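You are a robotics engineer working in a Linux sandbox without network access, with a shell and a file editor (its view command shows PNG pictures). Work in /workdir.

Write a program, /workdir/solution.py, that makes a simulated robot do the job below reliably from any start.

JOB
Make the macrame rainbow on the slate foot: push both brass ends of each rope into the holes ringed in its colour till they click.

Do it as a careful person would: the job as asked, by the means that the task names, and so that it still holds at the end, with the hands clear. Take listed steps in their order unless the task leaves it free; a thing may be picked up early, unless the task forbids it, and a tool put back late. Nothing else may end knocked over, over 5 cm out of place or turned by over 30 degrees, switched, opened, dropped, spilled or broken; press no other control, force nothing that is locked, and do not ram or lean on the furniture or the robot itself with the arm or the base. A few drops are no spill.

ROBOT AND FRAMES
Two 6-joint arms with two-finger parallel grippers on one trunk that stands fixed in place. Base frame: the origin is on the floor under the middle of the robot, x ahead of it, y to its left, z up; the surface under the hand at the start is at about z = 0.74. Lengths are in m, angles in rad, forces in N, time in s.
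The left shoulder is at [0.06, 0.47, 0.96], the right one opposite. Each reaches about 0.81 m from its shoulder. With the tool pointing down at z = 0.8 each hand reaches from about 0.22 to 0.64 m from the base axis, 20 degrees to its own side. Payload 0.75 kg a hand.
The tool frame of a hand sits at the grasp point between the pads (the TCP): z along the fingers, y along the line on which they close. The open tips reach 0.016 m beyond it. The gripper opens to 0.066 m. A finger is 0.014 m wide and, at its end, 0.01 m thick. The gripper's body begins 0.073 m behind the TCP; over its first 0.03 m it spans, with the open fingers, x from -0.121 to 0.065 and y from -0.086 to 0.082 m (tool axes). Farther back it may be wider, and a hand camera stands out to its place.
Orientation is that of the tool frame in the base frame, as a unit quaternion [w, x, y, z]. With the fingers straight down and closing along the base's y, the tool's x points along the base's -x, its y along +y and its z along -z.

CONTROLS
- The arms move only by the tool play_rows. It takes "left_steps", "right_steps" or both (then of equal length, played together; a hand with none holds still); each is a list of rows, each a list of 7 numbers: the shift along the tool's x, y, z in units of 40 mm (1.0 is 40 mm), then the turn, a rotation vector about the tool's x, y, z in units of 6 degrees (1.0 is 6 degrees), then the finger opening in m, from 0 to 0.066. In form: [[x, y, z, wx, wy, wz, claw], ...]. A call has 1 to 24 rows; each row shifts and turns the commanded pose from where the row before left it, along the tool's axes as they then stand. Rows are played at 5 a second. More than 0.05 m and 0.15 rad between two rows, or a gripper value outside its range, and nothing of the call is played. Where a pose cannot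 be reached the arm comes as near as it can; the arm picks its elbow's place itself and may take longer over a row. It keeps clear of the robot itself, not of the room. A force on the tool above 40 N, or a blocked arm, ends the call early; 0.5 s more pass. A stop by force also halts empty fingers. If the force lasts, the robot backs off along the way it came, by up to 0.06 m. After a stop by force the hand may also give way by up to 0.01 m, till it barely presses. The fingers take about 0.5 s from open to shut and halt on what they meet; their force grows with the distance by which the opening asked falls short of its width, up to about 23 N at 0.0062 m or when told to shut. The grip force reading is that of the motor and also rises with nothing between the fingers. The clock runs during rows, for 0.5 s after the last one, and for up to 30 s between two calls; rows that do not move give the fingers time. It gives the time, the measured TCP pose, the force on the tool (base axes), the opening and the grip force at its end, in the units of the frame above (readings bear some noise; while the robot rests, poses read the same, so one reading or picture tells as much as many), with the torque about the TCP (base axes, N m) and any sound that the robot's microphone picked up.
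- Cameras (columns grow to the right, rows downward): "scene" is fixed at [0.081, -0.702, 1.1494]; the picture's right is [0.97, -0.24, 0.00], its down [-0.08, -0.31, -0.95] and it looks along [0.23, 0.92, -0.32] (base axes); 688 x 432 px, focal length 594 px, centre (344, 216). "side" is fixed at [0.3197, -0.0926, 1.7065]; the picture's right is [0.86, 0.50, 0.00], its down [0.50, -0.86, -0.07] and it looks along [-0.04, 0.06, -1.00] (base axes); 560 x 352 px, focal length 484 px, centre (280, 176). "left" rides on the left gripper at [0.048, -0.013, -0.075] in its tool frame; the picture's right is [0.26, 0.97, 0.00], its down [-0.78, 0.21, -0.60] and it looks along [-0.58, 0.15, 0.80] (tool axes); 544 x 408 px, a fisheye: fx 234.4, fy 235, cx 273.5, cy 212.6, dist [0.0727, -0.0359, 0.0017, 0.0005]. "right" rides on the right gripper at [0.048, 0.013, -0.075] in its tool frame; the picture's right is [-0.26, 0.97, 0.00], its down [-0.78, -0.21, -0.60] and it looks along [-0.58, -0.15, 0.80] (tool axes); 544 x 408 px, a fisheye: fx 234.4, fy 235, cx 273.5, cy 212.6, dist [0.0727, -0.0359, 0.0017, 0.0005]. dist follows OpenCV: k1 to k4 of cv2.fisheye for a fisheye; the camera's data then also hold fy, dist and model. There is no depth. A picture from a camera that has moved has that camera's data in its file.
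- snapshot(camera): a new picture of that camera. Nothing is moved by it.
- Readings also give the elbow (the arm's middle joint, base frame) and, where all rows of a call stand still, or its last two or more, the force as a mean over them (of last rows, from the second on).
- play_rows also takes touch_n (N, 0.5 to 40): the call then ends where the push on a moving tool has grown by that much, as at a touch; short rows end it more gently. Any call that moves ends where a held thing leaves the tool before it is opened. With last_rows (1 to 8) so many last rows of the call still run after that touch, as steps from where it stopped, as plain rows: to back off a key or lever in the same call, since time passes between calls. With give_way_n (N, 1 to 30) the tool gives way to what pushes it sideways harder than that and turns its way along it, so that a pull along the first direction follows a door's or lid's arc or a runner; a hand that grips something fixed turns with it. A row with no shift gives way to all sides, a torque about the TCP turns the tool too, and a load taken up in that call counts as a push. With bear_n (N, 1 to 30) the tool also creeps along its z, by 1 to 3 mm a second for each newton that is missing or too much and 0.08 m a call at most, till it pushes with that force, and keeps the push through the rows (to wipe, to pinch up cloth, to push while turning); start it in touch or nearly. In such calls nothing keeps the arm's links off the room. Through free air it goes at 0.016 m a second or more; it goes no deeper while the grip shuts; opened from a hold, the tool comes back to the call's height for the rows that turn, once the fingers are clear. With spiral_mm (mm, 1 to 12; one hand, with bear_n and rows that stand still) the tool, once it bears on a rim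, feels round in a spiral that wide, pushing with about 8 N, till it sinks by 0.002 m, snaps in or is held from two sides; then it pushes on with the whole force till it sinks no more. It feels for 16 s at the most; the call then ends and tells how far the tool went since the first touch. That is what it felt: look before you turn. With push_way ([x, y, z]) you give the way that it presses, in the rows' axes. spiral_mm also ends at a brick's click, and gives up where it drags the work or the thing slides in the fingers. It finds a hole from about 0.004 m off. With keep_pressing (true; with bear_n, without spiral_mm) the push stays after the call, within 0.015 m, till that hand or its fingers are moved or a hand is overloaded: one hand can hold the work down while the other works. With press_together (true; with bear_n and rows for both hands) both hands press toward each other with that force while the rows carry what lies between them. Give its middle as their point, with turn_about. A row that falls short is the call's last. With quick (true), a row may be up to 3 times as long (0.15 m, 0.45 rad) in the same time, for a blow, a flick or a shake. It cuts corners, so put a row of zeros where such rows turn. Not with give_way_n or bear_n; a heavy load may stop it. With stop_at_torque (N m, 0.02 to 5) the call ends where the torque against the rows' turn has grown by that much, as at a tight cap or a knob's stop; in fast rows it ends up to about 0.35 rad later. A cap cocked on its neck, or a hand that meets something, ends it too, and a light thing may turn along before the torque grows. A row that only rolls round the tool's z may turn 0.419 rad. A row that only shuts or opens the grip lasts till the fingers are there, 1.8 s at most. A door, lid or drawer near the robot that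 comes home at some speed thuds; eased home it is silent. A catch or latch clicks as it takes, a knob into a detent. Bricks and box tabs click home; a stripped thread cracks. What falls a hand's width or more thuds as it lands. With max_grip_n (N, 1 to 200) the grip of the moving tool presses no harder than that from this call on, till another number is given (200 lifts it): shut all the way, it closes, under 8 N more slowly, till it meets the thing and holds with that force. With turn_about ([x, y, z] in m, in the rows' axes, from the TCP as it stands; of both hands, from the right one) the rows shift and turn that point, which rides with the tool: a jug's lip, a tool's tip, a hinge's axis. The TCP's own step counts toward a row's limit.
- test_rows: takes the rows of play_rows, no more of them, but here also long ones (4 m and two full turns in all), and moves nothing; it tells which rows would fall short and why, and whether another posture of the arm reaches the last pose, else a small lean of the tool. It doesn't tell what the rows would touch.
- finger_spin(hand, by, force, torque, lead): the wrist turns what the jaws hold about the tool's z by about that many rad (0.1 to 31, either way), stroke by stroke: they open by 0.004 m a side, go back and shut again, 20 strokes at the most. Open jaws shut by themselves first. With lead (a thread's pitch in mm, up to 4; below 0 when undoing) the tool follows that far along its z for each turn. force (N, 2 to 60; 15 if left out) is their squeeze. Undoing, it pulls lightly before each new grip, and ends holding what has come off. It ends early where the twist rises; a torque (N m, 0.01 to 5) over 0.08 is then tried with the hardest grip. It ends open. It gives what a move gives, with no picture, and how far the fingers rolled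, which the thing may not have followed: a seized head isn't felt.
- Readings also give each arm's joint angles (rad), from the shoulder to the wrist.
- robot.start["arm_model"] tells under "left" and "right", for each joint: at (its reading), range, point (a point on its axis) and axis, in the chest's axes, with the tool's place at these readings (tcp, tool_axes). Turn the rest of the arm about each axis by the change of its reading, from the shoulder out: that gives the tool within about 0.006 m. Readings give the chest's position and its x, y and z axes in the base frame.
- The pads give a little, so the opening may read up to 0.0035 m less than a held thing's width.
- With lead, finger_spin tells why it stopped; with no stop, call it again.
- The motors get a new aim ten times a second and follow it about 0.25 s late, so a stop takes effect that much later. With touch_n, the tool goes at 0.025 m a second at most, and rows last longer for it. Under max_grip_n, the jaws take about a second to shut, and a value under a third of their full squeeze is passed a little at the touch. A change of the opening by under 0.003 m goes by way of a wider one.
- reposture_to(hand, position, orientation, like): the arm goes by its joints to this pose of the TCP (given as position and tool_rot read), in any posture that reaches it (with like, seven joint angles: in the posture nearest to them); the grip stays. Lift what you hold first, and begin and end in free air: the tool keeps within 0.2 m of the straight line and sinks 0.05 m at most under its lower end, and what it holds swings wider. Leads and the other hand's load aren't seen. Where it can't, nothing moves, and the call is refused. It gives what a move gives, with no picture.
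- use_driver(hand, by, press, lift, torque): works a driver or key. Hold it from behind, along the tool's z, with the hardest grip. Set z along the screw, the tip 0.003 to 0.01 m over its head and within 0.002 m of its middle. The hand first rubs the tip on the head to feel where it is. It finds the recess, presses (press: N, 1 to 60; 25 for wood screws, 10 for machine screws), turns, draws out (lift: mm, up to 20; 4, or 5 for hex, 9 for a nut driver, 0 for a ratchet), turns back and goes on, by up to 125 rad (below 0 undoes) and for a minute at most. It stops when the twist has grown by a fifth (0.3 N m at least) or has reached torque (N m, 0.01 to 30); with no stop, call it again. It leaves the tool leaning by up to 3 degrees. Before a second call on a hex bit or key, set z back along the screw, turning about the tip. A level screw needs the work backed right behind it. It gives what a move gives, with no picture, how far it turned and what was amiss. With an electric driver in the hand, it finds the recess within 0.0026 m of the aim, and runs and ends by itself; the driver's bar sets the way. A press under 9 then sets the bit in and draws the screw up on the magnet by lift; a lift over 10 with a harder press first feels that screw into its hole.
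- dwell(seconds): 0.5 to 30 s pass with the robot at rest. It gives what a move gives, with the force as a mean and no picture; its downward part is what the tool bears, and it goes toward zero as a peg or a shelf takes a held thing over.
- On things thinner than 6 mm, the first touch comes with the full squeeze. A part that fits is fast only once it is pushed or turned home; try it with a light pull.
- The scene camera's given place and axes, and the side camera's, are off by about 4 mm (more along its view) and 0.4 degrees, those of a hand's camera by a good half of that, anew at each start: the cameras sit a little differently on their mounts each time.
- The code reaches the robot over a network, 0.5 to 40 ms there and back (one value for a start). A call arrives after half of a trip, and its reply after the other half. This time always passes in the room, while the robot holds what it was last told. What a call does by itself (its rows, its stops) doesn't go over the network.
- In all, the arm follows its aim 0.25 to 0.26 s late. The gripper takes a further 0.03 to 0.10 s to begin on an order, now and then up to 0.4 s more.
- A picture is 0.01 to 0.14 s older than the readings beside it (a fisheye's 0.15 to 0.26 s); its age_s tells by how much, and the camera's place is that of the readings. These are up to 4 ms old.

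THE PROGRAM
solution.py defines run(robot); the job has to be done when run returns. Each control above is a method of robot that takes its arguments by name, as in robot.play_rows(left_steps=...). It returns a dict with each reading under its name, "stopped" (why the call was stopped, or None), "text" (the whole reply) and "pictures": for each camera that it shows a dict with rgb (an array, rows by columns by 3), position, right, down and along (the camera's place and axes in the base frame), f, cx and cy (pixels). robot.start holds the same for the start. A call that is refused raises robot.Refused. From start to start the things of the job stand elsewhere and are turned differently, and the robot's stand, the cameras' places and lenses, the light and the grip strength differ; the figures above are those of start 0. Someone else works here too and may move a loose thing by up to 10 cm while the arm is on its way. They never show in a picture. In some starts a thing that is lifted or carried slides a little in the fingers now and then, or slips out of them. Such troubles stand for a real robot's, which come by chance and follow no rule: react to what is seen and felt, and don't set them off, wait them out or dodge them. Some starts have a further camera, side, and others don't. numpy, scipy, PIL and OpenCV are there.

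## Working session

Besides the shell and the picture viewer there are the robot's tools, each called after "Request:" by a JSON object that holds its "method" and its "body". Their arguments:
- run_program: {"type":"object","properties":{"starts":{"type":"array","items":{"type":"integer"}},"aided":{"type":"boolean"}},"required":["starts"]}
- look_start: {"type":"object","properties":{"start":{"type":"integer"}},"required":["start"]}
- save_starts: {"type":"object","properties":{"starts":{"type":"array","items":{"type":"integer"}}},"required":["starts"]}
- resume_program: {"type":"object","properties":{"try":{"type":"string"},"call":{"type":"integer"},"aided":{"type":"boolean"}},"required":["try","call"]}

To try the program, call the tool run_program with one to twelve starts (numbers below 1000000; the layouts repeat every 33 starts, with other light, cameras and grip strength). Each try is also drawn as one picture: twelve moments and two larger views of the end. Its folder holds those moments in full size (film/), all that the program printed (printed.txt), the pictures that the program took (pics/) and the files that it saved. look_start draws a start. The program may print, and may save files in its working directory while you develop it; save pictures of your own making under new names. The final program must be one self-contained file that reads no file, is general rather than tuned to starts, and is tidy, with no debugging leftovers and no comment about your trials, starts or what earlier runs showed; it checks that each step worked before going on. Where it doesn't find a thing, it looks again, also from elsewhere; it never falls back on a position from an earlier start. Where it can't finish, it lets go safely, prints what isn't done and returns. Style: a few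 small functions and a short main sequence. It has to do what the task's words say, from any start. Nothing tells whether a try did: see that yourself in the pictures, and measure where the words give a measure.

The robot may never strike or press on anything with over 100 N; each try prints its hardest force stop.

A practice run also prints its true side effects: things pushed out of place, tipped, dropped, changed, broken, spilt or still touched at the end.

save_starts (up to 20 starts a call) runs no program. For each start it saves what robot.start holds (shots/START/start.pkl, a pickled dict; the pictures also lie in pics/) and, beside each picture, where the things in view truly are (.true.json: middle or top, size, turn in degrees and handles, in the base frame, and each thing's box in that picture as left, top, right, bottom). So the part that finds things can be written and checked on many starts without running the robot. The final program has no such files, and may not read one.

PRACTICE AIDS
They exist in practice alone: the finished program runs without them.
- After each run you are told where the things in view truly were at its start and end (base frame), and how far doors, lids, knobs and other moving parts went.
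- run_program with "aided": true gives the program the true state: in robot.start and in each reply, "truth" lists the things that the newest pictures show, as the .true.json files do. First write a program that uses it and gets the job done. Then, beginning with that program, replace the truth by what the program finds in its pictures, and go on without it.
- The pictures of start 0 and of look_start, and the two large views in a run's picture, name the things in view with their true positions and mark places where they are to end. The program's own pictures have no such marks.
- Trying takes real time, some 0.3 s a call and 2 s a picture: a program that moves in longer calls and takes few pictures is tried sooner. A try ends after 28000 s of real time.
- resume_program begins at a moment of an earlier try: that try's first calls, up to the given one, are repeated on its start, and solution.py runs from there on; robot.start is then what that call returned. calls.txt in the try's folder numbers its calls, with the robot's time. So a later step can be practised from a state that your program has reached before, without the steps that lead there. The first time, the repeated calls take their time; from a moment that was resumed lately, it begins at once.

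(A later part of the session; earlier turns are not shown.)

View /workdir/view/a.png

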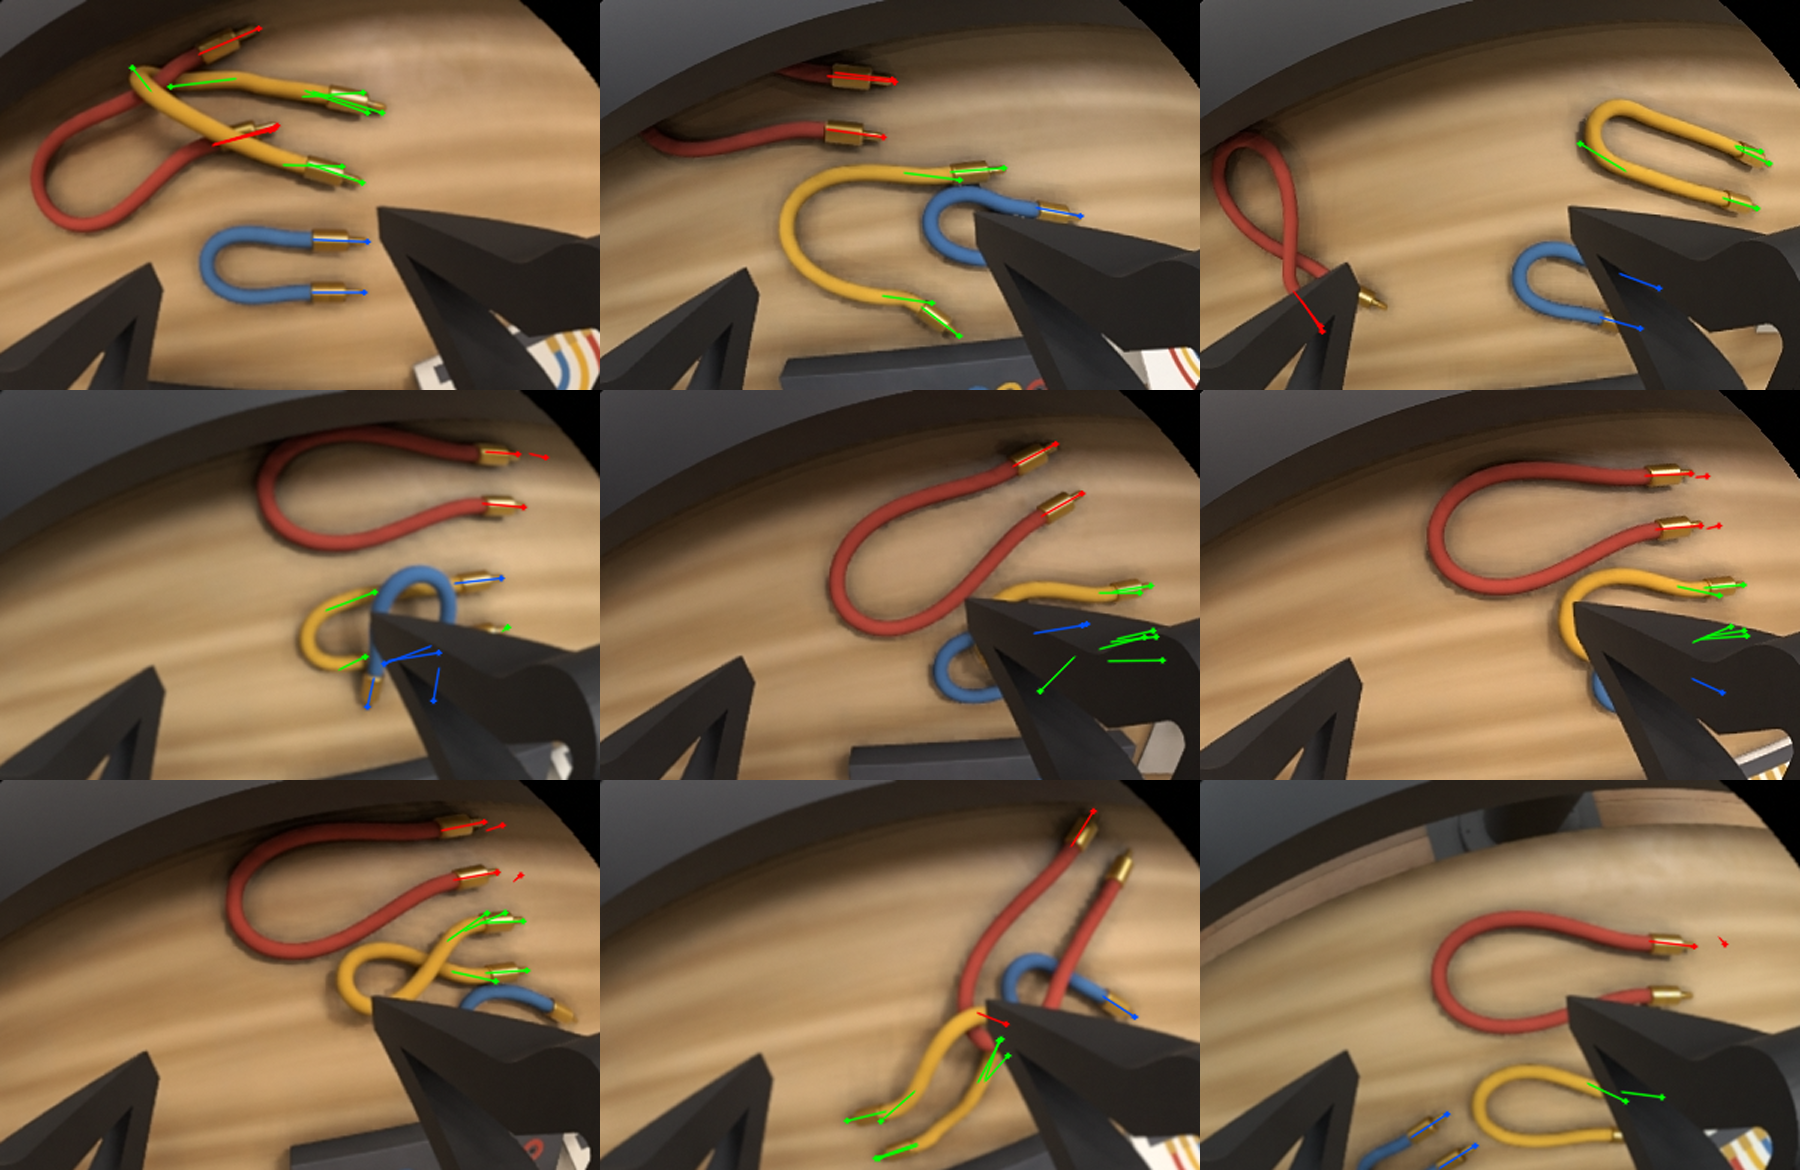

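```bash
cd /workdir; ls; ls src dev tools runs; wc -l src/*.py; cat src/p1.py
```

```text
dev
pics
runs
shots
solution.py
src
start0
tools
view
dev:
cal.pkl
dbg.py
e1.py
e2.py
e3.py
e4.py
e5.py
e6.py
lib0.py
lib1.py
views.pkl
vis1.py

runs:
003_start2
004_start2
005_start2
006_start2
007_start2
008_start2
009_start2
010_start2
011_start13
011_start2
011_start5
011_start7
012_start7
013_start2
014_start2
015_start1
016_start0
017_start1
017_start10
017_start15
017_start20
017_start3
017_start4
017_start8
017_start9

src:
p1.py
p2.py
p3.py

tools:
cal1.py
cal2.py
cal3.py
cam.py
common.py
fing.py
fing2.py
fric.py
mont.py
t1.py
t2.py
t3.py
t4.py
t5.py
t6.py
  332 src/p1.py
  137 src/p2.py
  228 src/p3.py
  697 total
"""Plug the three ropes of a macrame rainbow into its slate foot, innermost first.

The right hand does the work, guided by its own camera. Every sight of the foot also
calibrates the arm, whose readings alone are too coarse for a 6 mm pin.
"""
import cv2
import numpy as np
from scipy import ndimage
from scipy.spatial import cKDTree
from scipy.spatial.transform import Rotation

# The work. The foot's frame lies in the middle of its top, with y along the row of holes.
TABLE, FOOT_TOP = 0.74, 0.772
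FOOT_HALF = np.array([0.0375, 0.13, 0.016])
HOLE_OFFSET = {"blue": 0.036, "yellow": 0.064, "red": 0.092}
RING_RADIUS = 0.012
# A plug is placed by the middle of its ferrule and the direction of its pin.
FERRULE_RADIUS, FERRULE_HALF, PIN_RADIUS, PIN_TIP, ROPE_RADIUS = 0.0075, 0.013, 0.003, 0.027, 0.006

# The right arm.
SHOULDER = np.array([0.06, -0.47, 0.96])
UPPER_ARM, FOREARM, HAND, ELBOW_BEND = 0.30594, 0.3, 0.1997, 0.1974
JOINT_LOW = np.array([-3.054, -1.815, 0.035, -3.054, -1.833, -3.054])
JOINT_HIGH = np.array([3.054, 1.222, 3.107, 3.054, 2.199, 3.054])
FINGER_TIP, WIDE_OPEN = 0.0165, 0.066
X, Y, Z = np.eye(3)


# ---------------------------------------------------------------- geometry

def unit(v):
    return v / (np.linalg.norm(v, axis=-1, keepdims=True) + 1e-12)


def pose(position=(0, 0, 0), axes=np.eye(3)):
    result = np.eye(4)
    result[:3, :3], result[:3, 3] = axes, position
    return result


def turn(vector):
    return cv2.Rodrigues(np.asarray(vector, float))[0]


def twist(six):
    return pose(six[:3], turn(six[3:]))


def twist_between(first, second):
    step = np.linalg.solve(first, second)
    return np.r_[step[:3, 3], Rotation.from_matrix(step[:3, :3]).as_rotvec()]


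def to_world(frame, points):
    return points @ frame[:3, :3].T + frame[:3, 3]


def to_local(frame, points):
    return (points - frame[:3, 3]) @ frame[:3, :3]


def leaning(heading, tilt):
    """Tool axes with the fingers tilted from straight down towards a heading, camera below."""
    return turn(Z * heading) @ turn(Y * (np.pi - tilt))


def grid(*ticks):
    return np.stack(np.meshgrid(*ticks, indexing="ij"), -1).reshape(-1, len(ticks))


def slopes(function, at, step=1e-5):
    """The derivative of a function, with one last axis for its arguments."""
    base = function(at)
    return np.stack([(function(at + step * d) - base) / step for d in np.eye(len(at))], -1)


def forward(q):
    plane = turn(Z * q[0])
    forearm = plane @ turn(Y * (q[1] + q[2]))
    tool = forearm @ turn(Z * q[3]) @ turn(Y * q[4]) @ turn(Z * q[5])
    upper = plane @ turn(Y * (q[1] + ELBOW_BEND))
    return pose(SHOULDER + upper[:, 2] * UPPER_ARM + forearm[:, 2] * FOREARM + tool[:, 2] * HAND, tool)


def inverse(tool, wrist=1):
    """Joint angles for a tool pose with the wrist bent one way (1) or the other (-1), or None."""
    reach = tool[:3, 3] - tool[:3, 2] * HAND - SHOULDER
    length = np.linalg.norm(reach)
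    if not 0.15 < length < UPPER_ARM + FOREARM - 0.002:
        return None
    azimuth, pitch = np.arctan2(reach[1], reach[0]), np.arccos(reach[2] / length)
    upper = pitch - np.arccos((UPPER_ARM ** 2 + length ** 2 - FOREARM ** 2) / (2 * UPPER_ARM * length))
    fore = pitch + np.arccos((FOREARM ** 2 + length ** 2 - UPPER_ARM ** 2) / (2 * FOREARM * length))
    m = (turn(Z * azimuth) @ turn(Y * fore)).T @ tool[:3, :3]
    q = np.array([azimuth, upper - ELBOW_BEND, fore - upper + ELBOW_BEND,
                  np.arctan2(wrist * m[1, 2], wrist * m[0, 2]), wrist * np.arccos(np.clip(m[2, 2], -1, 1)),
                  np.arctan2(wrist * m[2, 1], -wrist * m[2, 0])])
    return q if np.all((q > JOINT_LOW) & (q < JOINT_HIGH)) else None


def finger_points(opening, side):
    """Points on one wedge-shaped finger, in the tool frame."""
    back, across, out = grid(np.r_[0:0.03:0.005, 0.03:0.091:0.012], [0, 0.5, 1], [0, 1]).T
    top = np.interp(back, [0, 0.055, 0.066], [0.008, 0.018, 0.029])
    bottom = np.interp(back, [0, 0.07], [-0.002, -0.029])
    thickness = np.where(out, np.interp(back, [0, 0.017, 0.06], [0.002, 0.01, 0.028]), 0.1 * back)
    return np.c_[bottom + across * (top - bottom), side * (opening / 2 + thickness), FINGER_TIP - back]


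# ---------------------------------------------------------------- pictures

def above(values, level, softness):
    return 0.5 + 0.5 * np.tanh((values - level) / (2 * softness))


def sample(image, pixels):
    """An image's values at pixel positions of any shape; zero outside."""
    flat = np.nan_to_num(pixels.reshape(-1, 2)).astype(np.float32)
    rows = np.resize(flat, (len(flat) // 1000 + 1, 1000, 2))
    return cv2.remap(image, rows, None, cv2.INTER_LINEAR).ravel()[:len(flat)].reshape(pixels.shape[:-1])


class View:
    """A picture of the hand camera, with its pose and how much each pixel looks like each material."""

    def __init__(self, picture, seat, opening):
        self.picture, self.pose = picture, np.eye(4)
        r, g, b = cv2.split(cv2.GaussianBlur(picture["rgb"].astype(np.float32), (0, 0), 0.6))
        clear = cv2.circle(np.zeros_like(r), (round(picture["cx"]), round(picture["cy"])), 258, 1, -1)
        for side in (-1, 1):
            finger = self.project(to_local(seat, finger_points(opening, side)))
            cv2.fillConvexPoly(clear, cv2.convexHull(finger.round().astype(np.int32)), 0)
        warm, golden = np.log((r + 6) / (g + 6)), np.log((g + 6) / (b + 6))
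        red = above(warm - np.maximum(golden - 0.3, 0), 0.45, 0.06)
        self.wood_level = wood_level = np.median(golden[(clear > 0) & (golden > 0.18) & (golden < 0.5)])
        self.goldness = cv2.morphologyEx(np.clip(golden, wood_level, 0.9) * (1 - red) + wood_level * red,
                                         cv2.MORPH_CLOSE, np.ones((3, 3)))
        gold = above(self.goldness, wood_level + 0.2, 0.04)
        grey = above(-golden, -0.2, 0.05) * above(-abs(warm), -0.25, 0.04)
        looks = {"red": red, "yellow": gold, "blue": above(-warm, 0.2, 0.05), "not gold": 1 - gold, "grey": grey,
                 "slate": above(-golden, -0.12, 0.05) * above(-g, -135, 10), "white": grey * above(g, 135, 10),
                 "wood": above(golden, 0.2, 0.04) * above(g, 55, 8), "anything": 1}
        self.like = {material: clear * look for material, look in looks.items()}
        dark = above(-r, -95, 10)
        # For each kind of edge: what lies inside, what lies outside, and what drops across it.
        self.edges = {"red": (self.like["red"], grey, r - g), "blue": (self.like["blue"], grey, b - r),
                      "yellow": (self.like["yellow"], grey, (r + g) / 2 - b),
                      "slate": (self.like["slate"], self.like["wood"], -r),
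                      "brass": (self.like["yellow"], self.like["not gold"], -b), "finger": (dark, 1 - dark, -r)}

    def project(self, points):
        """Pixels of points given in the camera's frame."""
        lens, off_axis = self.picture, np.hypot(points[..., 0], points[..., 1]) + 1e-9
        angle = np.minimum(np.arctan2(off_axis, points[..., 2]), 1.5)
        scale = angle * np.polyval([*lens["dist"][::-1], 1], angle * angle) / off_axis
        return points[..., :2] * scale[..., None] * (lens["f"], lens["fy"]) + (lens["cx"] + 0.4, lens["cy"] + 0.4)

    def pixels(self, points):
        return self.project(to_local(self.pose, points))

    def shows(self, material, points):
        return sample(self.like[material], self.pixels(points))


def find_edges(view, pixels, normals, materials, width):
    """How far out along each normal the edge of its material lies, and whether there is one."""
    steps = np.arange(-width - 2, width + 2.1, 0.5)
    lines = pixels[:, None] + normals[:, None] * steps[:, None]
    offsets, found = np.zeros(len(pixels)), np.zeros(len(pixels), bool)
    for material in set(materials):
        mine = materials == material
        inside, outside, level = (sample(image, lines[mine]) for image in view.edges[material])
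        agrees = inside[:, :-8] * outside[:, 8:]
        drop = np.maximum(level[:, 3:-5] - level[:, 5:-3], 0)
        best = (agrees * drop * np.exp(-0.5 * (steps[4:-4] / width) ** 2))[:, 1:-1].argmax(1) + 1
        row = np.arange(len(best))
        before, peak, after = drop[row, best - 1], drop[row, best], drop[row, best + 1]
        between = np.clip(0.5 * (before - after) / np.minimum(before - 2 * peak + after, -1e-3), -1, 1)
        offsets[mine] = steps[4:-4][best] + 0.5 * between
        found[mine] = (agrees[row, best] > 0.35) & (peak > 4)
    return offsets, found


def fit_outline(view, outline, materials, prior, widest):
    """Fit a model to the picture's edges, searching ever more narrowly.

    outline(x) gives three rows of points in the camera's frame: on the model's outline, a
    little along it, and a little inside it. Returns x, its covariance and which points fit.
    """
    x, information = np.zeros(len(prior)), np.linalg.inv(prior)
    for width in [w for w in (30, 20, 12, 8, 5) if w <= widest] + [3, 2]:
        pixels, along, inside = view.project(outline(x))
        normals = unit((along - pixels)[:, ::-1] * (1, -1))
        normals *= np.sign(((pixels - inside) * normals).sum(1))[:, None]
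        offsets, found = find_edges(view, pixels, normals, materials, width)
        jacobian = slopes(lambda at: (view.project(outline(at)[0]) * normals).sum(1), x)
        start, spread = x, max(0.5, width / 4)
        for _ in range(5):
            miss = jacobian @ (x - start) - offsets
            weights = found / (spread ** 2 + miss ** 2) / 4
            covariance = np.linalg.inv(jacobian.T @ (jacobian * weights[:, None]) + information)
            x = x - covariance @ (jacobian.T @ (weights * miss) + information @ x)
    return x, covariance, found & (abs(miss) < 1)


# ---------------------------------------------------------------- the foot

def foot_outline(eye):
    """The rings and the foot's silhouette as seen from a place, both in the foot's frame."""
    rows, materials = [], []
    for colour, offset in HOLE_OFFSET.items():
        for side, angle in grid([-1, 1], np.arange(20) * np.pi / 10):
            out = np.array([np.cos(angle), np.sin(angle), 0])
            rows.append([side * offset * Y + RING_RADIUS * out + 0.0004 * Z, np.cross(out, Z), -out])
            materials.append(colour)
    eye, bevelled = eye + FOOT_HALF[2] * Z, FOOT_HALF - (0.0002, 0, 0.001)
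    for axis in range(3):
        for signs in grid([-1, 1], [-1, 1]):
            corner = np.insert(signs, axis, 0)
            if np.sum(eye * corner > FOOT_HALF) == 1:
                for t in np.arange(0.006 - FOOT_HALF[axis], FOOT_HALF[axis] - 0.004, 0.008):
                    direction = np.eye(3)[axis]
                    rows.append([corner * bevelled + t * direction - FOOT_HALF[2] * Z, direction, -corner])
                    materials.append("slate")
    points, along, inward = np.swapaxes(rows, 0, 1)
    return np.array([points, points + 1e-4 * along, points + 1e-3 * inward]), np.array(materials)


def fingertip_outline():
    """The outline of the wide-open fingertips as the hand camera sees it, in the tool frame."""
    corners = np.array([(11, 9.9, 0.2), (8.2, 0.4, 17), (-1.9, 0.2, 16.2), (-8.4, 2, -0.9)]) / 1000 + Y * WIDE_OPEN / 2
    rows = []
    for path in (corners, corners * (1, -1, 1)):
        for start, end in zip(path, path[1:]):
            for t in np.linspace(0.2, 0.8, 7):
                point = start + t * (end - start)
                rows.append([point, point + 0.01 * (end - start), point + 0.05 * (path.mean(0) - point)])
    return np.swapaxes(rows, 0, 1)


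def search_foot(view):
    """Where the row of rings best matches the picture: (x, y, yaw) and the match, 0 to 1."""
    xs, ys = np.arange(0.25, 0.72, 0.003), np.arange(-0.5, 0.3, 0.003)
    plane = grid(xs, ys, [FOOT_TOP]).reshape(len(xs), len(ys), 3)
    seen = {m: cv2.blur(view.shows(m, plane), (5, 5)) for m in (*HOLE_OFFSET, "slate")}
    marks = [(c, 0, s * d) for c, d in HOLE_OFFSET.items() for s in (-1, 1)]
    marks += [("slate", x, y) for x, y in grid([-0.025, 0.025], [-0.1, 0, 0.1])] + [("slate", 0, 0)]
    best = (None, 0)
    for yaw in np.radians(np.arange(-90, 90, 3)):
        rings, slate = 0, 0
        for material, x, y in marks:
            shift = (turn(Z * yaw) @ (x, y, 0))[:2] / 0.003
            moved = np.roll(seen[material], -shift.round().astype(int), (0, 1))
            rings, slate = (rings, slate + moved / 7) if material == "slate" else (rings + moved / 6, slate)
        match = rings * slate
        i, j = np.unravel_index(match.argmax(), match.shape)
        if match[i, j] > best[1]:
            best = (np.array([xs[i], ys[j], yaw]), match[i, j])
    return best


class Calibration:
    """A Kalman filter over the joint offsets, the camera's seat, the hand's passing error and the foot."""
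    JOINTS, SEAT, PASSING, FOOT = slice(0, 6), slice(6, 12), slice(12, 18), slice(18, 21)
    PASSING_SPREAD = np.repeat([0.0012, 0.006], 3)

    def __init__(self, mount):
        self.mount, self.x, self.q = mount, np.zeros(21), np.zeros(6)
        self.cov = np.diag(np.r_[[0.03] * 6, [0.0023] * 3, [0.003] * 3, self.PASSING_SPREAD, [1] * 3] ** 2)

    def hand(self, q, x=None):
        x = self.x if x is None else x
        return forward(q + x[self.JOINTS]) @ twist(x[self.PASSING])

    def seat(self, x=None):
        return self.mount @ twist((self.x if x is None else x)[self.SEAT])

    def foot(self, x=None):
        place = (self.x if x is None else x)[self.FOOT]
        return pose((*place[:2], FOOT_TOP), turn(Z * place[2]))

    def joints_for(self, tool, wrist):
        q = inverse(tool @ np.linalg.inv(twist(self.x[self.PASSING])), wrist)
        return None if q is None else q - self.x[self.JOINTS]

    def seat_known(self):
        return np.trace(self.cov[6:9, 6:9]) < 0.0012 ** 2

    def foot_known(self):
        return self.cov[18, 18] < 0.5

    def moved_to(self, q):
        """The passing error is forgotten as the arm moves."""
        keep = np.ones(21)
        keep[self.PASSING] = np.exp(-0.05 - np.linalg.norm(q - self.q))
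        self.x, self.cov, self.q = self.x * keep, self.cov * np.outer(keep, keep), q
        self.cov[self.PASSING, self.PASSING] += np.diag((1 - keep[self.PASSING] ** 2) * self.PASSING_SPREAD ** 2)

    def doubt_foot(self, distance):
        self.cov[self.FOOT, self.FOOT] += np.diag(np.array([distance, distance, 6 * distance]) ** 2)

    def place_foot(self, place):
        self.x[self.FOOT] = place
        self.cov[self.FOOT, :] = self.cov[:, self.FOOT] = 0
        self.doubt_foot(0.03)

    def learn(self, view, camera, points, materials, slack):
        """Update from the outline of a thing, camera(x) being the camera's pose in that thing's frame."""
        expected = camera(self.x)
        jacobian = slopes(lambda x: twist_between(expected, camera(x)), self.x)
        prior = jacobian @ self.cov @ jacobian.T
        widest = 8 + 300 * np.sqrt(np.trace(prior[:3, :3])) / np.linalg.norm(expected[:3, 3])
        shift, posterior, fits = fit_outline(
            view, lambda x: to_local(expected @ twist(x), points), materials, prior, widest)
        if fits.sum() >= 25 and np.sum(fits & (materials != "slate")) >= 10:
            gain = self.cov @ jacobian.T @ np.linalg.inv(prior)
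            for _ in range(2):
                self.x = self.x + gain @ twist_between(camera(self.x), expected @ twist(shift))
            self.cov = self.cov - (1 - slack) * gain @ (prior - posterior) @ gain.T
        view.pose = self.hand(self.q) @ self.seat()
        return fits

    def sight_fingers(self, view):
        points = fingertip_outline()
        self.learn(view, self.seat, points, np.full(points.shape[1], "finger"), 0.02)

    def sight_foot(self, view):
        """Returns how many of the 20 points on each of the six rings fit the picture."""
        def camera(x):
            return np.linalg.solve(self.foot(x), self.hand(self.q, x) @ self.seat(x))

        return self.learn(view, camera, *foot_outline(camera(self.x)[:3, 3]), 0)[:120].reshape(6, 20).sum(1)
```

```bash
cd /workdir; cat src/p2.py
```

```text
# ---------------------------------------------------------------- the plugs

class Plug:
    def __init__(self, centre, axis, colour=None, score=0):
        self.centre, self.axis, self.colour, self.score = centre, unit(axis), colour, score

    def seen_from(self, frame):
        return Plug(to_local(frame, self.centre), self.axis @ frame[:3, :3], self.colour, self.score)

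    def carried_by(self, frame):
        return self.seen_from(np.linalg.inv(frame))

    def tip(self):
        return self.centre + PIN_TIP * self.axis


# Test points on a plug's silhouette, in mm: place along the axis, place sideways, bulge of an end
# face seen obliquely, and the outward normal (along, sideways). Ferrule, shoulders, pin, tip.
SILHOUETTE = np.array([(t, s * 7.5, 0, 0, s) for t in (-10, 0, 10) for s in (-1, 1)]
                      + [(13, s * 5.8, 4.8, 1, 0) for s in (-1, 1)]
                      + [(23, s * 3, 0, 0, s) for s in (-1, 1)] + [(24, 0, 0, 1, 0)])


def match_plugs(view, centres, axes, margin):
    """For guessed plugs: how well their outline fits, which rope follows, and how much this view counts."""
    ray = unit(centres - view.pose[:3, 3])
    cosine = np.sum(axes * ray, 1)[:, None]
    sine, along = np.sqrt(1 - cosine ** 2), unit(axes - cosine * ray)
    origin = view.pixels(centres)
    steps = np.stack([view.pixels(centres + 0.01 * way) - view.pixels(centres - 0.01 * way)
                      for way in (along, np.cross(ray, along))], 1) / 20

    def at(image, t, w):
        return sample(image, origin[:, None] + np.stack(np.broadcast_arrays(t, w), -1) @ steps)

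    t, w, bulge, normal_t, normal_w = SILHOUETTE.T
    t = t * sine + bulge * abs(cosine) + 3 * (w == 0)
    inner, outer = (at(view.goldness, t + m * normal_t, w + m * normal_w) for m in (-margin - 0.5, margin))
    edges = np.clip((inner - outer) / (0.5 * (inner - view.wood_level) + 0.1), 0.03, 1)
    pin = np.prod(edges[:, 8:], 1) ** (1 / 3)
    body = at(view.like["yellow"], np.array([-9, -9, 0, 0, 9, 9]) * sine, np.tile([-4, 4], 3)).mean(1)
    fit = np.sqrt(pin * body) * (0.5 * edges[:, :6].mean(1) + 0.25 * edges[:, 6:8].mean(1) + 0.25 * pin)
    behind = -13 * sine - 7.5 * abs(cosine) - np.array([1, 1, 4, 4]) - margin
    ropes = np.stack([at(view.like[colour], behind, np.tile([-2.5, 2.5], 2)).mean(1) for colour in HOLE_OFFSET], 1)
    nearness = 0.2 / np.linalg.norm(centres - view.pose[:3, 3], axis=1)
    return fit, ropes, (nearness * sine[:, 0] * at(view.like["anything"], t, w).mean(1) ** 2) ** 2


def score_plugs(views, centres, axes, margin):
    """The views' joint vote on guessed plugs, and each guess's colour."""
    matches = [match_plugs(view, centres, axes, margin) for view in views]
    total = sum(count for _, _, count in matches) + 0.1
    ropes = sum(rope * count[:, None] for _, rope, count in matches) / total[:, None]
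    score = sum(fit * count for fit, _, count in matches) / total * (0.5 + 0.5 * ropes.max(1))
    lowest = centres[:, 2] - np.maximum(FERRULE_RADIUS * np.hypot(*axes.T[:2]) + FERRULE_HALF * abs(axes[:, 2]),
                                        -PIN_TIP * axes[:, 2])
    lying = np.exp(-((lowest - TABLE) / 0.003) ** 2 - (axes[:, 2] / 0.1) ** 2)
    return score * (1 + 0.06 * lying) - 30 * np.maximum(TABLE - 0.001 - lowest, 0), ropes.argmax(1)


def refine_plug(views, plug, spread=0.003):
    """Improve a guess by drawing ever tighter clouds of guesses round the best ones."""
    random = np.random.default_rng(0)
    cloud = np.r_[plug.centre, plug.axis] + random.normal(size=(400, 6)) * np.repeat([spread, 0.15], 3)
    for margin in (2.5, 2.5, 2, 2, 1.5, 1.5, 1.5, 1.5):
        cloud[:, 3:] = unit(cloud[:, 3:])
        best = cloud[np.argsort(-score_plugs(views, cloud[:, :3], cloud[:, 3:], margin)[0])[:40]]
        cloud = random.multivariate_normal(best.mean(0), 1.5 * np.cov(best.T), 400)
    centre, axis = best[:, :3].mean(0), unit(best[:, 3:].mean(0))
    scores, colours = score_plugs(views, centre[None], axis[None], 1.5)
    return Plug(centre, axis, list(HOLE_OFFSET)[colours[0]], scores[0])


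def find_plugs(views, least=0.5):
    """The plugs with a bare pin that these views show, the surest first."""
    cells = grid(np.arange(0.12, 0.68, 0.004), np.arange(-0.55, 0.25, 0.004), TABLE + np.arange(0.0075, 0.13, 0.006))
    golden = seen = 0
    for view in views:
        pixels = view.pixels(cells)
        golden = golden + sample(cv2.blur(view.like["yellow"], (5, 5)), pixels)
        seen = seen + sample(view.like["anything"], pixels)
    cells = cells[(golden > 1.3) & (golden > 0.6 * seen)]
    number = np.arange(200)
    rise, angle = (number + 0.5) / 140 - 1, number * np.pi * (3 - np.sqrt(5))
    ways = np.c_[np.sqrt(1 - rise ** 2) * np.cos(angle), np.sqrt(1 - rise ** 2) * np.sin(angle), rise]
    hint = np.zeros((len(cells), len(ways)))
    for view in views:
        body, pin, beyond = (view.shows("yellow", cells[:, None] + t * ways) for t in (-0.01, 0.019, 0.034))
        hint += body * pin * (1 - beyond)
    cell, way = np.unravel_index(np.argsort(-hint, axis=None)[:30000], hint.shape)
    centres, axes = cells[cell], ways[way]
    scores = score_plugs(views, centres, axes, 3)[0]
    plugs = []
    while len(scores) and scores.max() > 0.6 * least and len(plugs) < 16:
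        best = scores.argmax()
        plugs.append(refine_plug(views, Plug(centres[best], axes[best])))
        scores[(np.linalg.norm(centres - centres[best], axis=1) < 0.014) & (axes @ axes[best] > 0.5)] = 0
    found = []
    for plug in sorted(plugs, key=lambda p: -p.score):
        if plug.score > least and all(np.linalg.norm(plug.centre - p.centre) > 0.014 for p in found):
            found.append(plug)
    return found


def plug_outline(plug):
    """The outline of a plug given in the camera's frame, seen from about its side."""
    side = unit(np.cross(plug.axis, plug.centre))
    near = np.cross(plug.axis, side)
    front, back = (plug.centre + t * plug.axis for t in (FERRULE_HALF, -FERRULE_HALF))
    ball = plug.tip() - PIN_RADIUS * plug.axis
    arcs = [(front, 0.007, np.sign(plug.axis @ front) * near, -plug.axis, (-64, -52, -40, 40, 52, 64)),
            (back, ROPE_RADIUS if plug.axis @ back > 0 else 0.007, near, plug.axis, range(-50, 51, 20)),
            (ball, PIN_RADIUS, unit(np.cross(ball, side)), -plug.axis, range(-60, 61, 20))]
    rows = []
    for middle, radius, bulge, inward, angles in arcs:
        for a in np.radians(angles):
            rows.append([middle + radius * (np.cos(a) * bulge + np.sin(a) * side),
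                         np.cos(a) * side - np.sin(a) * bulge, inward])
    for radius, places in ((FERRULE_RADIUS, np.linspace(-0.011, 0.011, 10)), (PIN_RADIUS, np.linspace(0.016, 0.024, 5))):
        rows += [[plug.centre + t * plug.axis + s * radius * side, plug.axis, -s * side] for t in places for s in (-1, 1)]
    points, along, inward = np.swapaxes(rows, 0, 1)
    return np.array([points, points + 1e-4 * along, points + 1e-3 * inward])


def measure_held(view, seat, guess, spread):
    """The plug between the fingers, in the tool frame; its score is the share of its outline that fits."""
    def moved(x):
        return Plug(guess.centre + x[:3], turn((x[3], x[4], 0)) @ guess.axis, guess.colour)

    materials = np.full(plug_outline(guess).shape[1], "brass")
    prior = np.diag(np.array([spread, 0.0007, spread, 0.04, 35 * spread]) ** 2)
    x, cov, fits = fit_outline(view, lambda x: plug_outline(moved(x).seen_from(seat)), materials, prior, 4000 * spread)
    plug = moved(x)
    plug.score, plug.fits, plug.cov = fits.mean(), fits, cov
    return plug
```

```bash
cd /workdir; cat src/p3.py; cat dev/dbg.py dev/e6.py tools/common.py tools/t6.py
```

```text
# ---------------------------------------------------------------- keeping clear

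def box_points(low, high):
    return grid(*(np.linspace(a, b, int((b - a) / 0.016) + 2) for a, b in zip(low, high)))


# The gripper's rail, camera, bracket and wrist motor, in the tool frame.
HAND_BODY = np.vstack([box_points(*box) for box in (
    ((-0.038, -0.08, -0.108), (0.028, 0.08, -0.073)), ((0.042, 0.002, -0.1), (0.065, 0.024, -0.08)),
    ((-0.121, -0.025, -0.135), (-0.06, 0.025, -0.09)), ((-0.04, -0.04, -0.23), (0.04, 0.04, -0.13)))])
PLATFORM, PLATFORM_HALF = np.array([-0.1, 0, 0.807]), np.array([0.275, 0.8, 0.043])


def box_distance(points, half):
    beyond = abs(points) - half
    return np.linalg.norm(np.maximum(beyond, 0), axis=1) + np.minimum(beyond.max(1), 0)


def hand_points(opening):
    return np.vstack([finger_points(opening, -1), finger_points(opening, 1), HAND_BODY])


def find_card(views):
    """Places over the table that look white in two views and like the table in none."""
    cells = grid(np.arange(0.25, 0.66, 0.006), np.arange(-0.45, 0.4, 0.006), TABLE + np.arange(0.01, 0.14, 0.01))
    white = sum(view.shows("white", cells) > 0.5 for view in views)
    table = sum(view.shows("wood", cells) + view.shows("slate", cells) > 0.7 for view in views)
    return cells[(white >= 2) & (table == 0)]


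class Room:
    """What the hand has to keep clear of: table, platform, foot, card and the plugs already seated."""

    def __init__(self, calibration):
        self.calibration, self.card = calibration, cKDTree(np.zeros((1, 3)))
        self.seated = {colour: set() for colour in HOLE_OFFSET}

    def hole(self, colour, side):
        return to_world(self.calibration.foot(), side * HOLE_OFFSET[colour] * Y)

    def gaps(self, points):
        """Distances of points from the table, and from everything else."""
        on_foot = to_local(self.calibration.foot(), points)
        gaps = [box_distance(on_foot + FOOT_HALF[2] * Z, FOOT_HALF), box_distance(points - PLATFORM, PLATFORM_HALF),
                self.card.query(points, distance_upper_bound=0.03)[0] - 0.003]
        for colour, sides in self.seated.items():
            for side in sides:
                x, y, z = (on_foot - side * HOLE_OFFSET[colour] * Y).T
                gaps.append(np.hypot(np.hypot(x, y), np.maximum(z - 0.035, 0)) - FERRULE_RADIUS)
        return points[:, 2] - TABLE, np.min(gaps, 0)

    def clearance(self, tools, opening):
        points = hand_points(opening)
        return min(np.min(self.gaps(to_world(tool, points))) for tool in tools)


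# ---------------------------------------------------------------- the arm

class Trouble(Exception):
    """A step did not work; the hand lets go and the plug is tried afresh."""


def quaternion(tool):
    return np.roll(Rotation.from_matrix(tool[:3, :3]).as_quat(), 1).tolist()


def shifted(tool, shift):
    return pose(tool[:3, 3] + shift, tool[:3, :3])


def rows_between(start, end, opening, step=0.02):
    """Rows for play_rows that lead straight from one commanded pose to another."""
    shift, rotation = np.split(twist_between(start, end), 2)
    count = int(max(np.linalg.norm(shift) / step, np.linalg.norm(rotation) / 0.1)) + 1
    return [[*(shift @ turn(rotation * k / count) / count / 0.04), *(np.degrees(rotation) / count / 6), opening]
            for k in range(count)]


def park_left_hand(robot):
    w, *xyz = robot.start["left_tool_rot"]
    start = pose(robot.start["left_position"], Rotation.from_quat([*xyz, w]).as_matrix())
    rows = rows_between(start, pose((0.3, 0.45, 1.1), start[:3, :3]), WIDE_OPEN, 0.035)
    robot.play_rows(left_steps=np.array(rows).tolist())


class Arm:
    """The right arm. Poses are true ones; commands and readings pass through the calibration."""
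    FRICTION = np.array([3.3, 10, 7, 4, 3, 6]) / 1000

    def __init__(self, robot):
        self.robot, self.opening, self.heard = robot, WIDE_OPEN, ""
        self.read(robot.start)
        picture = robot.start["pictures"]["right"]
        axes = Rotation.from_matrix(np.column_stack([picture[way] for way in ("right", "down", "along")]))
        self.calibration = Calibration(np.linalg.solve(forward(self.q), pose(picture["position"], axes.as_matrix())))
        self.room = Room(self.calibration)
        self.command = self.q
        # How far each joint trails its command, by the way it last moved.
        self.lag = {1: self.FRICTION.copy(), -1: -self.FRICTION}

    def read(self, reply):
        self.q = np.delete(reply["right_joint angles"], 2)
        self.width, self.force = reply["right_opening"], np.array(reply["right_ft_force"])
        self.heard += str(reply.get("heard") or "")
        if reply.get("stopped"):
            self.relax()
            raise Trouble("the arm was stopped: " + reply["stopped"])

    @property
    def tool(self):
        return self.calibration.hand(self.q)

    @property
    def wrist(self):
        return 1 if self.q[4] > 0 else -1

    def joints(self, tool):
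        q = self.calibration.joints_for(tool, self.wrist)
        if q is None:
            raise Trouble("out of reach")
        return q

    def look(self):
        picture = self.robot.snapshot(camera="right")["pictures"]["right"]
        view = View(picture, self.calibration.seat(), max(self.width, 0))
        self.calibration.moved_to(self.q)
        view.pose = self.tool @ self.calibration.seat()
        if self.width > WIDE_OPEN - 0.001 and not self.calibration.seat_known():
            self.calibration.sight_fingers(view)
        view.rings = self.calibration.sight_foot(view) if self.calibration.foot_known() else np.zeros(6)
        return view

    def play(self, stops=(), still=1, step=0.02, **options):
        """Lead the command straight through these joint angles, then rest."""
        rows = []
        for q in stops:
            rows += rows_between(forward(self.command), forward(q), self.opening, step)
            self.command = q
        rows += [[0, 0, 0, 0, 0, 0, self.opening]] * still
        for first in range(0, len(rows), 24):
            reply = self.robot.play_rows(right_steps=np.array(rows[first:first + 24], float).tolist(), **options)
            self.read(reply)
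            if "out of reach" in reply["text"]:
                self.relax()

    def set_joints(self, q):
        tool = forward(q)
        self.command = q
        self.read(self.robot.reposture_to(hand="right", position=tool[:3, 3].tolist(), orientation=quaternion(tool),
                                          like=np.insert(q, 2, 0).tolist()))

    def relax(self):
        """Put the command where the arm is, which takes all load off the hand."""
        self.set_joints(self.q)

    def grip(self, opening):
        self.opening = opening
        self.play(still=3)

    def glide(self, tool, step=0.02):
        q = self.joints(tool)
        self.play([q + np.where(q > self.q, self.lag[1], self.lag[-1])], step=step)

    def settle(self, tool, way, tolerance=0.001, tries=3):
        """Arrive at a pose with every joint already moving as it will to go on along `way`.

        Each joint then trails its command by a known amount, which is learnt here.
        """
        q = self.joints(tool)
        onward = q >= self.joints(shifted(tool, -0.003 * way))
        for _ in range(tries):
            command = q + np.where(onward, self.lag[1], self.lag[-1])
            self.play([command - np.where(onward, 1, -1) * (2.4 * self.FRICTION + 0.002)])
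            self.play([command], step=0.006)
            self.lag[1][onward], self.lag[-1][~onward] = (self.command - self.q)[onward], (self.command - self.q)[~onward]
            if np.linalg.norm(self.tool[:3, 3] - tool[:3, 3]) < tolerance:
                return

    def swing(self, tool, wrist):
        """Go to a pose by the joints: directly if the way is clear, else up, over and down."""
        goal = self.calibration.joints_for(tool, wrist)
        if goal is None:
            raise Trouble("out of reach")
        for height in (0, 0.95, 1.0, 1.05):
            stops = [self.q, self.raised(self.tool, self.wrist, height), self.raised(tool, wrist, height), goal]
            if all(q is not None for q in stops) and self.path_is_clear(stops):
                for before, q in zip(stops, stops[1:]):
                    if np.abs(q - before).max() > 0.02 or q is goal:
                        self.set_joints(q)
                return self.play()
        raise Trouble("no clear way for the hand")

    def raised(self, tool, wrist, height):
        """Joints for this pose lifted to a height, drawn towards the shoulder as far as reach needs."""
        lift, inward = max(height - tool[2, 3], 0) * Z, unit((SHOULDER - tool[:3, 3]) * (1, 1, 0))
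        options = (self.calibration.joints_for(shifted(tool, lift + d * inward), wrist) for d in np.arange(0, 0.2, 0.02))
        return next((q for q in options if q is not None), None)

    def path_is_clear(self, stops):
        for first, second in zip(stops, stops[1:]):
            shares = np.linspace(0, 1, int(np.abs(second - first).max() / 0.08) + 3)
            gaps = np.array([self.room.clearance([self.calibration.hand(first + s * (second - first))], self.width)
                             for s in shares])
            if gaps.min() < min(gaps[0], gaps[-1], 0.027) - 0.002:
                return False
        return True

    def choose_wrist(self, tools):
        """The wrist's bend that reaches all these poses well and lies nearest, or None."""
        options = []
        for wrist in (1, -1):
            path = [self.calibration.joints_for(tool, wrist) for tool in tools]
            if all(q is not None and abs(q[4]) > 0.25 and np.all((q > JOINT_LOW + 0.08) & (q < JOINT_HIGH - 0.08))
                   for q in path) and np.ptp(path, axis=0).max() < 1.2:
                options.append((np.abs(path[0] - self.q).max(), wrist))
        return min(options)[1] if options else None

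    def view_of(self, target, heading, tilt, distance):
        """Look at a place with the fingers pointing at it; None if the hand cannot get there."""
        axes = leaning(np.radians(heading), np.radians(tilt))
        tool = pose(target - distance * axes[:, 2], axes)
        wrist = self.choose_wrist([tool])
        if wrist is None or self.room.clearance([tool], self.opening) < 0.02:
            return None
        self.swing(tool, wrist)
        return self.look()


# ======== debugging (never in the final program)
import pickle,time,traceback
np.set_printoptions(precision=4,suppress=True,linewidth=200)
LOG=[]; TR={}
class Spy:
    def __init__(s,robot): s.r=robot; s.start=robot.start; s.Refused=robot.Refused; s.t=0; s.n=0; s.truth=robot.start.get('truth')
    def __getattr__(s,k):
        f=getattr(s.r,k)
        def g(**kw):
            r=f(**kw); s.n+=1; s.t=r.get('time_s',s.t)
            if k=='snapshot': s.truth=r.get('truth')
            ex={a:b for a,b in r.items() if b and not a.startswith(('left','right_','chest','right j','text','head','time','truth','pict'))}
            if ex: print('   [%d %.1f %s]'%(s.n,s.t,k),str(ex)[:200])
            return r
        return g
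_look=Arm.look
def look(s):
    v=_look(s); c=s.calibration
    v.truth=s.robot.truth; v.index=len(LOG)
    LOG.append(dict(cam=v.picture,pose=v.pose,seat=c.seat(),op=s.width,foot=c.foot(),truth=s.robot.truth,q=s.q,tool=s.tool,rings=v.rings,call=s.robot.n,t=s.robot.t))
    return v
Arm.look=look
_run=run
def run(robot):
    try: _run(Spy(robot))
    except Exception: traceback.print_exc(file=__import__('sys').stdout)
    finally: pickle.dump(LOG,open('log.pkl','wb'))
def run(robot):
    park_left_hand(robot)
    arm=Arm(robot); arm.look()
    v=arm.view_of(np.array([0.48,-0.08,TABLE]),0,12,0.25)
    place,m=search_foot(v); arm.calibration.place_foot(place); print('foot',place,m,arm.calibration.sight_foot(v))
    LOG[-1].update(pose=v.pose,foot=arm.calibration.foot())
    for t,h,ti,d in (((0.46,0.1),30,25,0.24),((0.36,0.04),0,0,0.2),((0.26,0.03),0,-10,0.2),((0.25,-0.16),0,-10,0.2),((0.36,-0.14),0,0,0.2)):
        v=arm.view_of(np.array([*t,TABLE]),h,ti,d)
import pickle,time,sys,glob,os
exec(''.join(open(f).read() for f in sorted(glob.glob('/workdir/src/p?.py'))))
sys.path.insert(0,'/workdir/tools'); from mont import mont
np.set_printoptions(precision=3,suppress=True,linewidth=200)
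def load(run):
    L=pickle.load(open(f'/workdir/runs/{run}/log.pkl','rb')); return L
def mkview(l):
    v=View(l['cam'],l['seat'],max(l['op'],0)); v.pose=l['pose']; return v
def truths(Ls,foot):
    """true plugs (centres in my frame) from log entries"""
    T={}; ft=None
    for l in Ls:
        for t in l['truth'] or []:
            if 'brass' in t['name']: T[(t['name'],tuple(np.round(t['centre'],2)))]=t
            if 'slate' in t['name']: ft=t
    Ft=pose(np.array(ft['centre'])+[0,0,0.016],turn(Z*np.radians((ft['yaw']+180)%180-90)))
    M=foot@np.linalg.inv(Ft)
    return [(t['name'].split()[0],to_world(M,np.array(t['centre'])),t['tilt']) for t in T.values()]
def draw(v,plugs,im=None):
    im=v.picture['rgb'][...,::-1].copy() if im is None else im
    for p in plugs:
        a,b=v.pixels(np.array([p.centre-0.013*p.axis,p.tip()])); c={'red':(0,0,255),'blue':(255,80,0),'yellow':(0,255,0)}.get(p.colour,(255,255,255))
        cv2.line(im,tuple((a*4).astype(int)),tuple((b*4).astype(int)),c,1,cv2.LINE_AA,2); cv2.circle(im,tuple((b*4).astype(int)),6,c,-1,cv2.LINE_AA,2)
    return im
exec(open('/workdir/tools/common.py').read())
ims=[]
for run in ['016_start0']+['017_start%d'%s for s in(1,3,4,8,9,10,15,20)]:
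    L=load(run); V=[mkview(l) for l in L[3:7]]; T=truths(L,L[-1]['foot']); C=np.array([t[1] for t in T])
    t0=time.time(); F=find_plugs(V,0.25); out=[]; hit=set()
    for p in F:
        d=p.centre+0.007*p.axis-C; k=np.linalg.norm(d,axis=1).argmin(); e=np.linalg.norm(d[k])*1000
        ok=e<6 and T[k][0]==p.colour
        if ok: hit.add(k)
        out.append('%s%.2f%s'%(p.colour[0],p.score,'(%.1f|%.1f)'%(d[k]@p.axis*1000,np.linalg.norm(np.cross(d[k],p.axis))*1000) if ok else '!!%d'%e))
    print(run,'%.1fs'%(time.time()-t0),' '.join(out),'missed',[(T[k][0],T[k][1]) for k in range(len(T)) if k not in hit])
    ims.append(draw(V[1],F)[:260,100:500])
mont(ims,'/workdir/view/a.png',3,600,['']*9)
```

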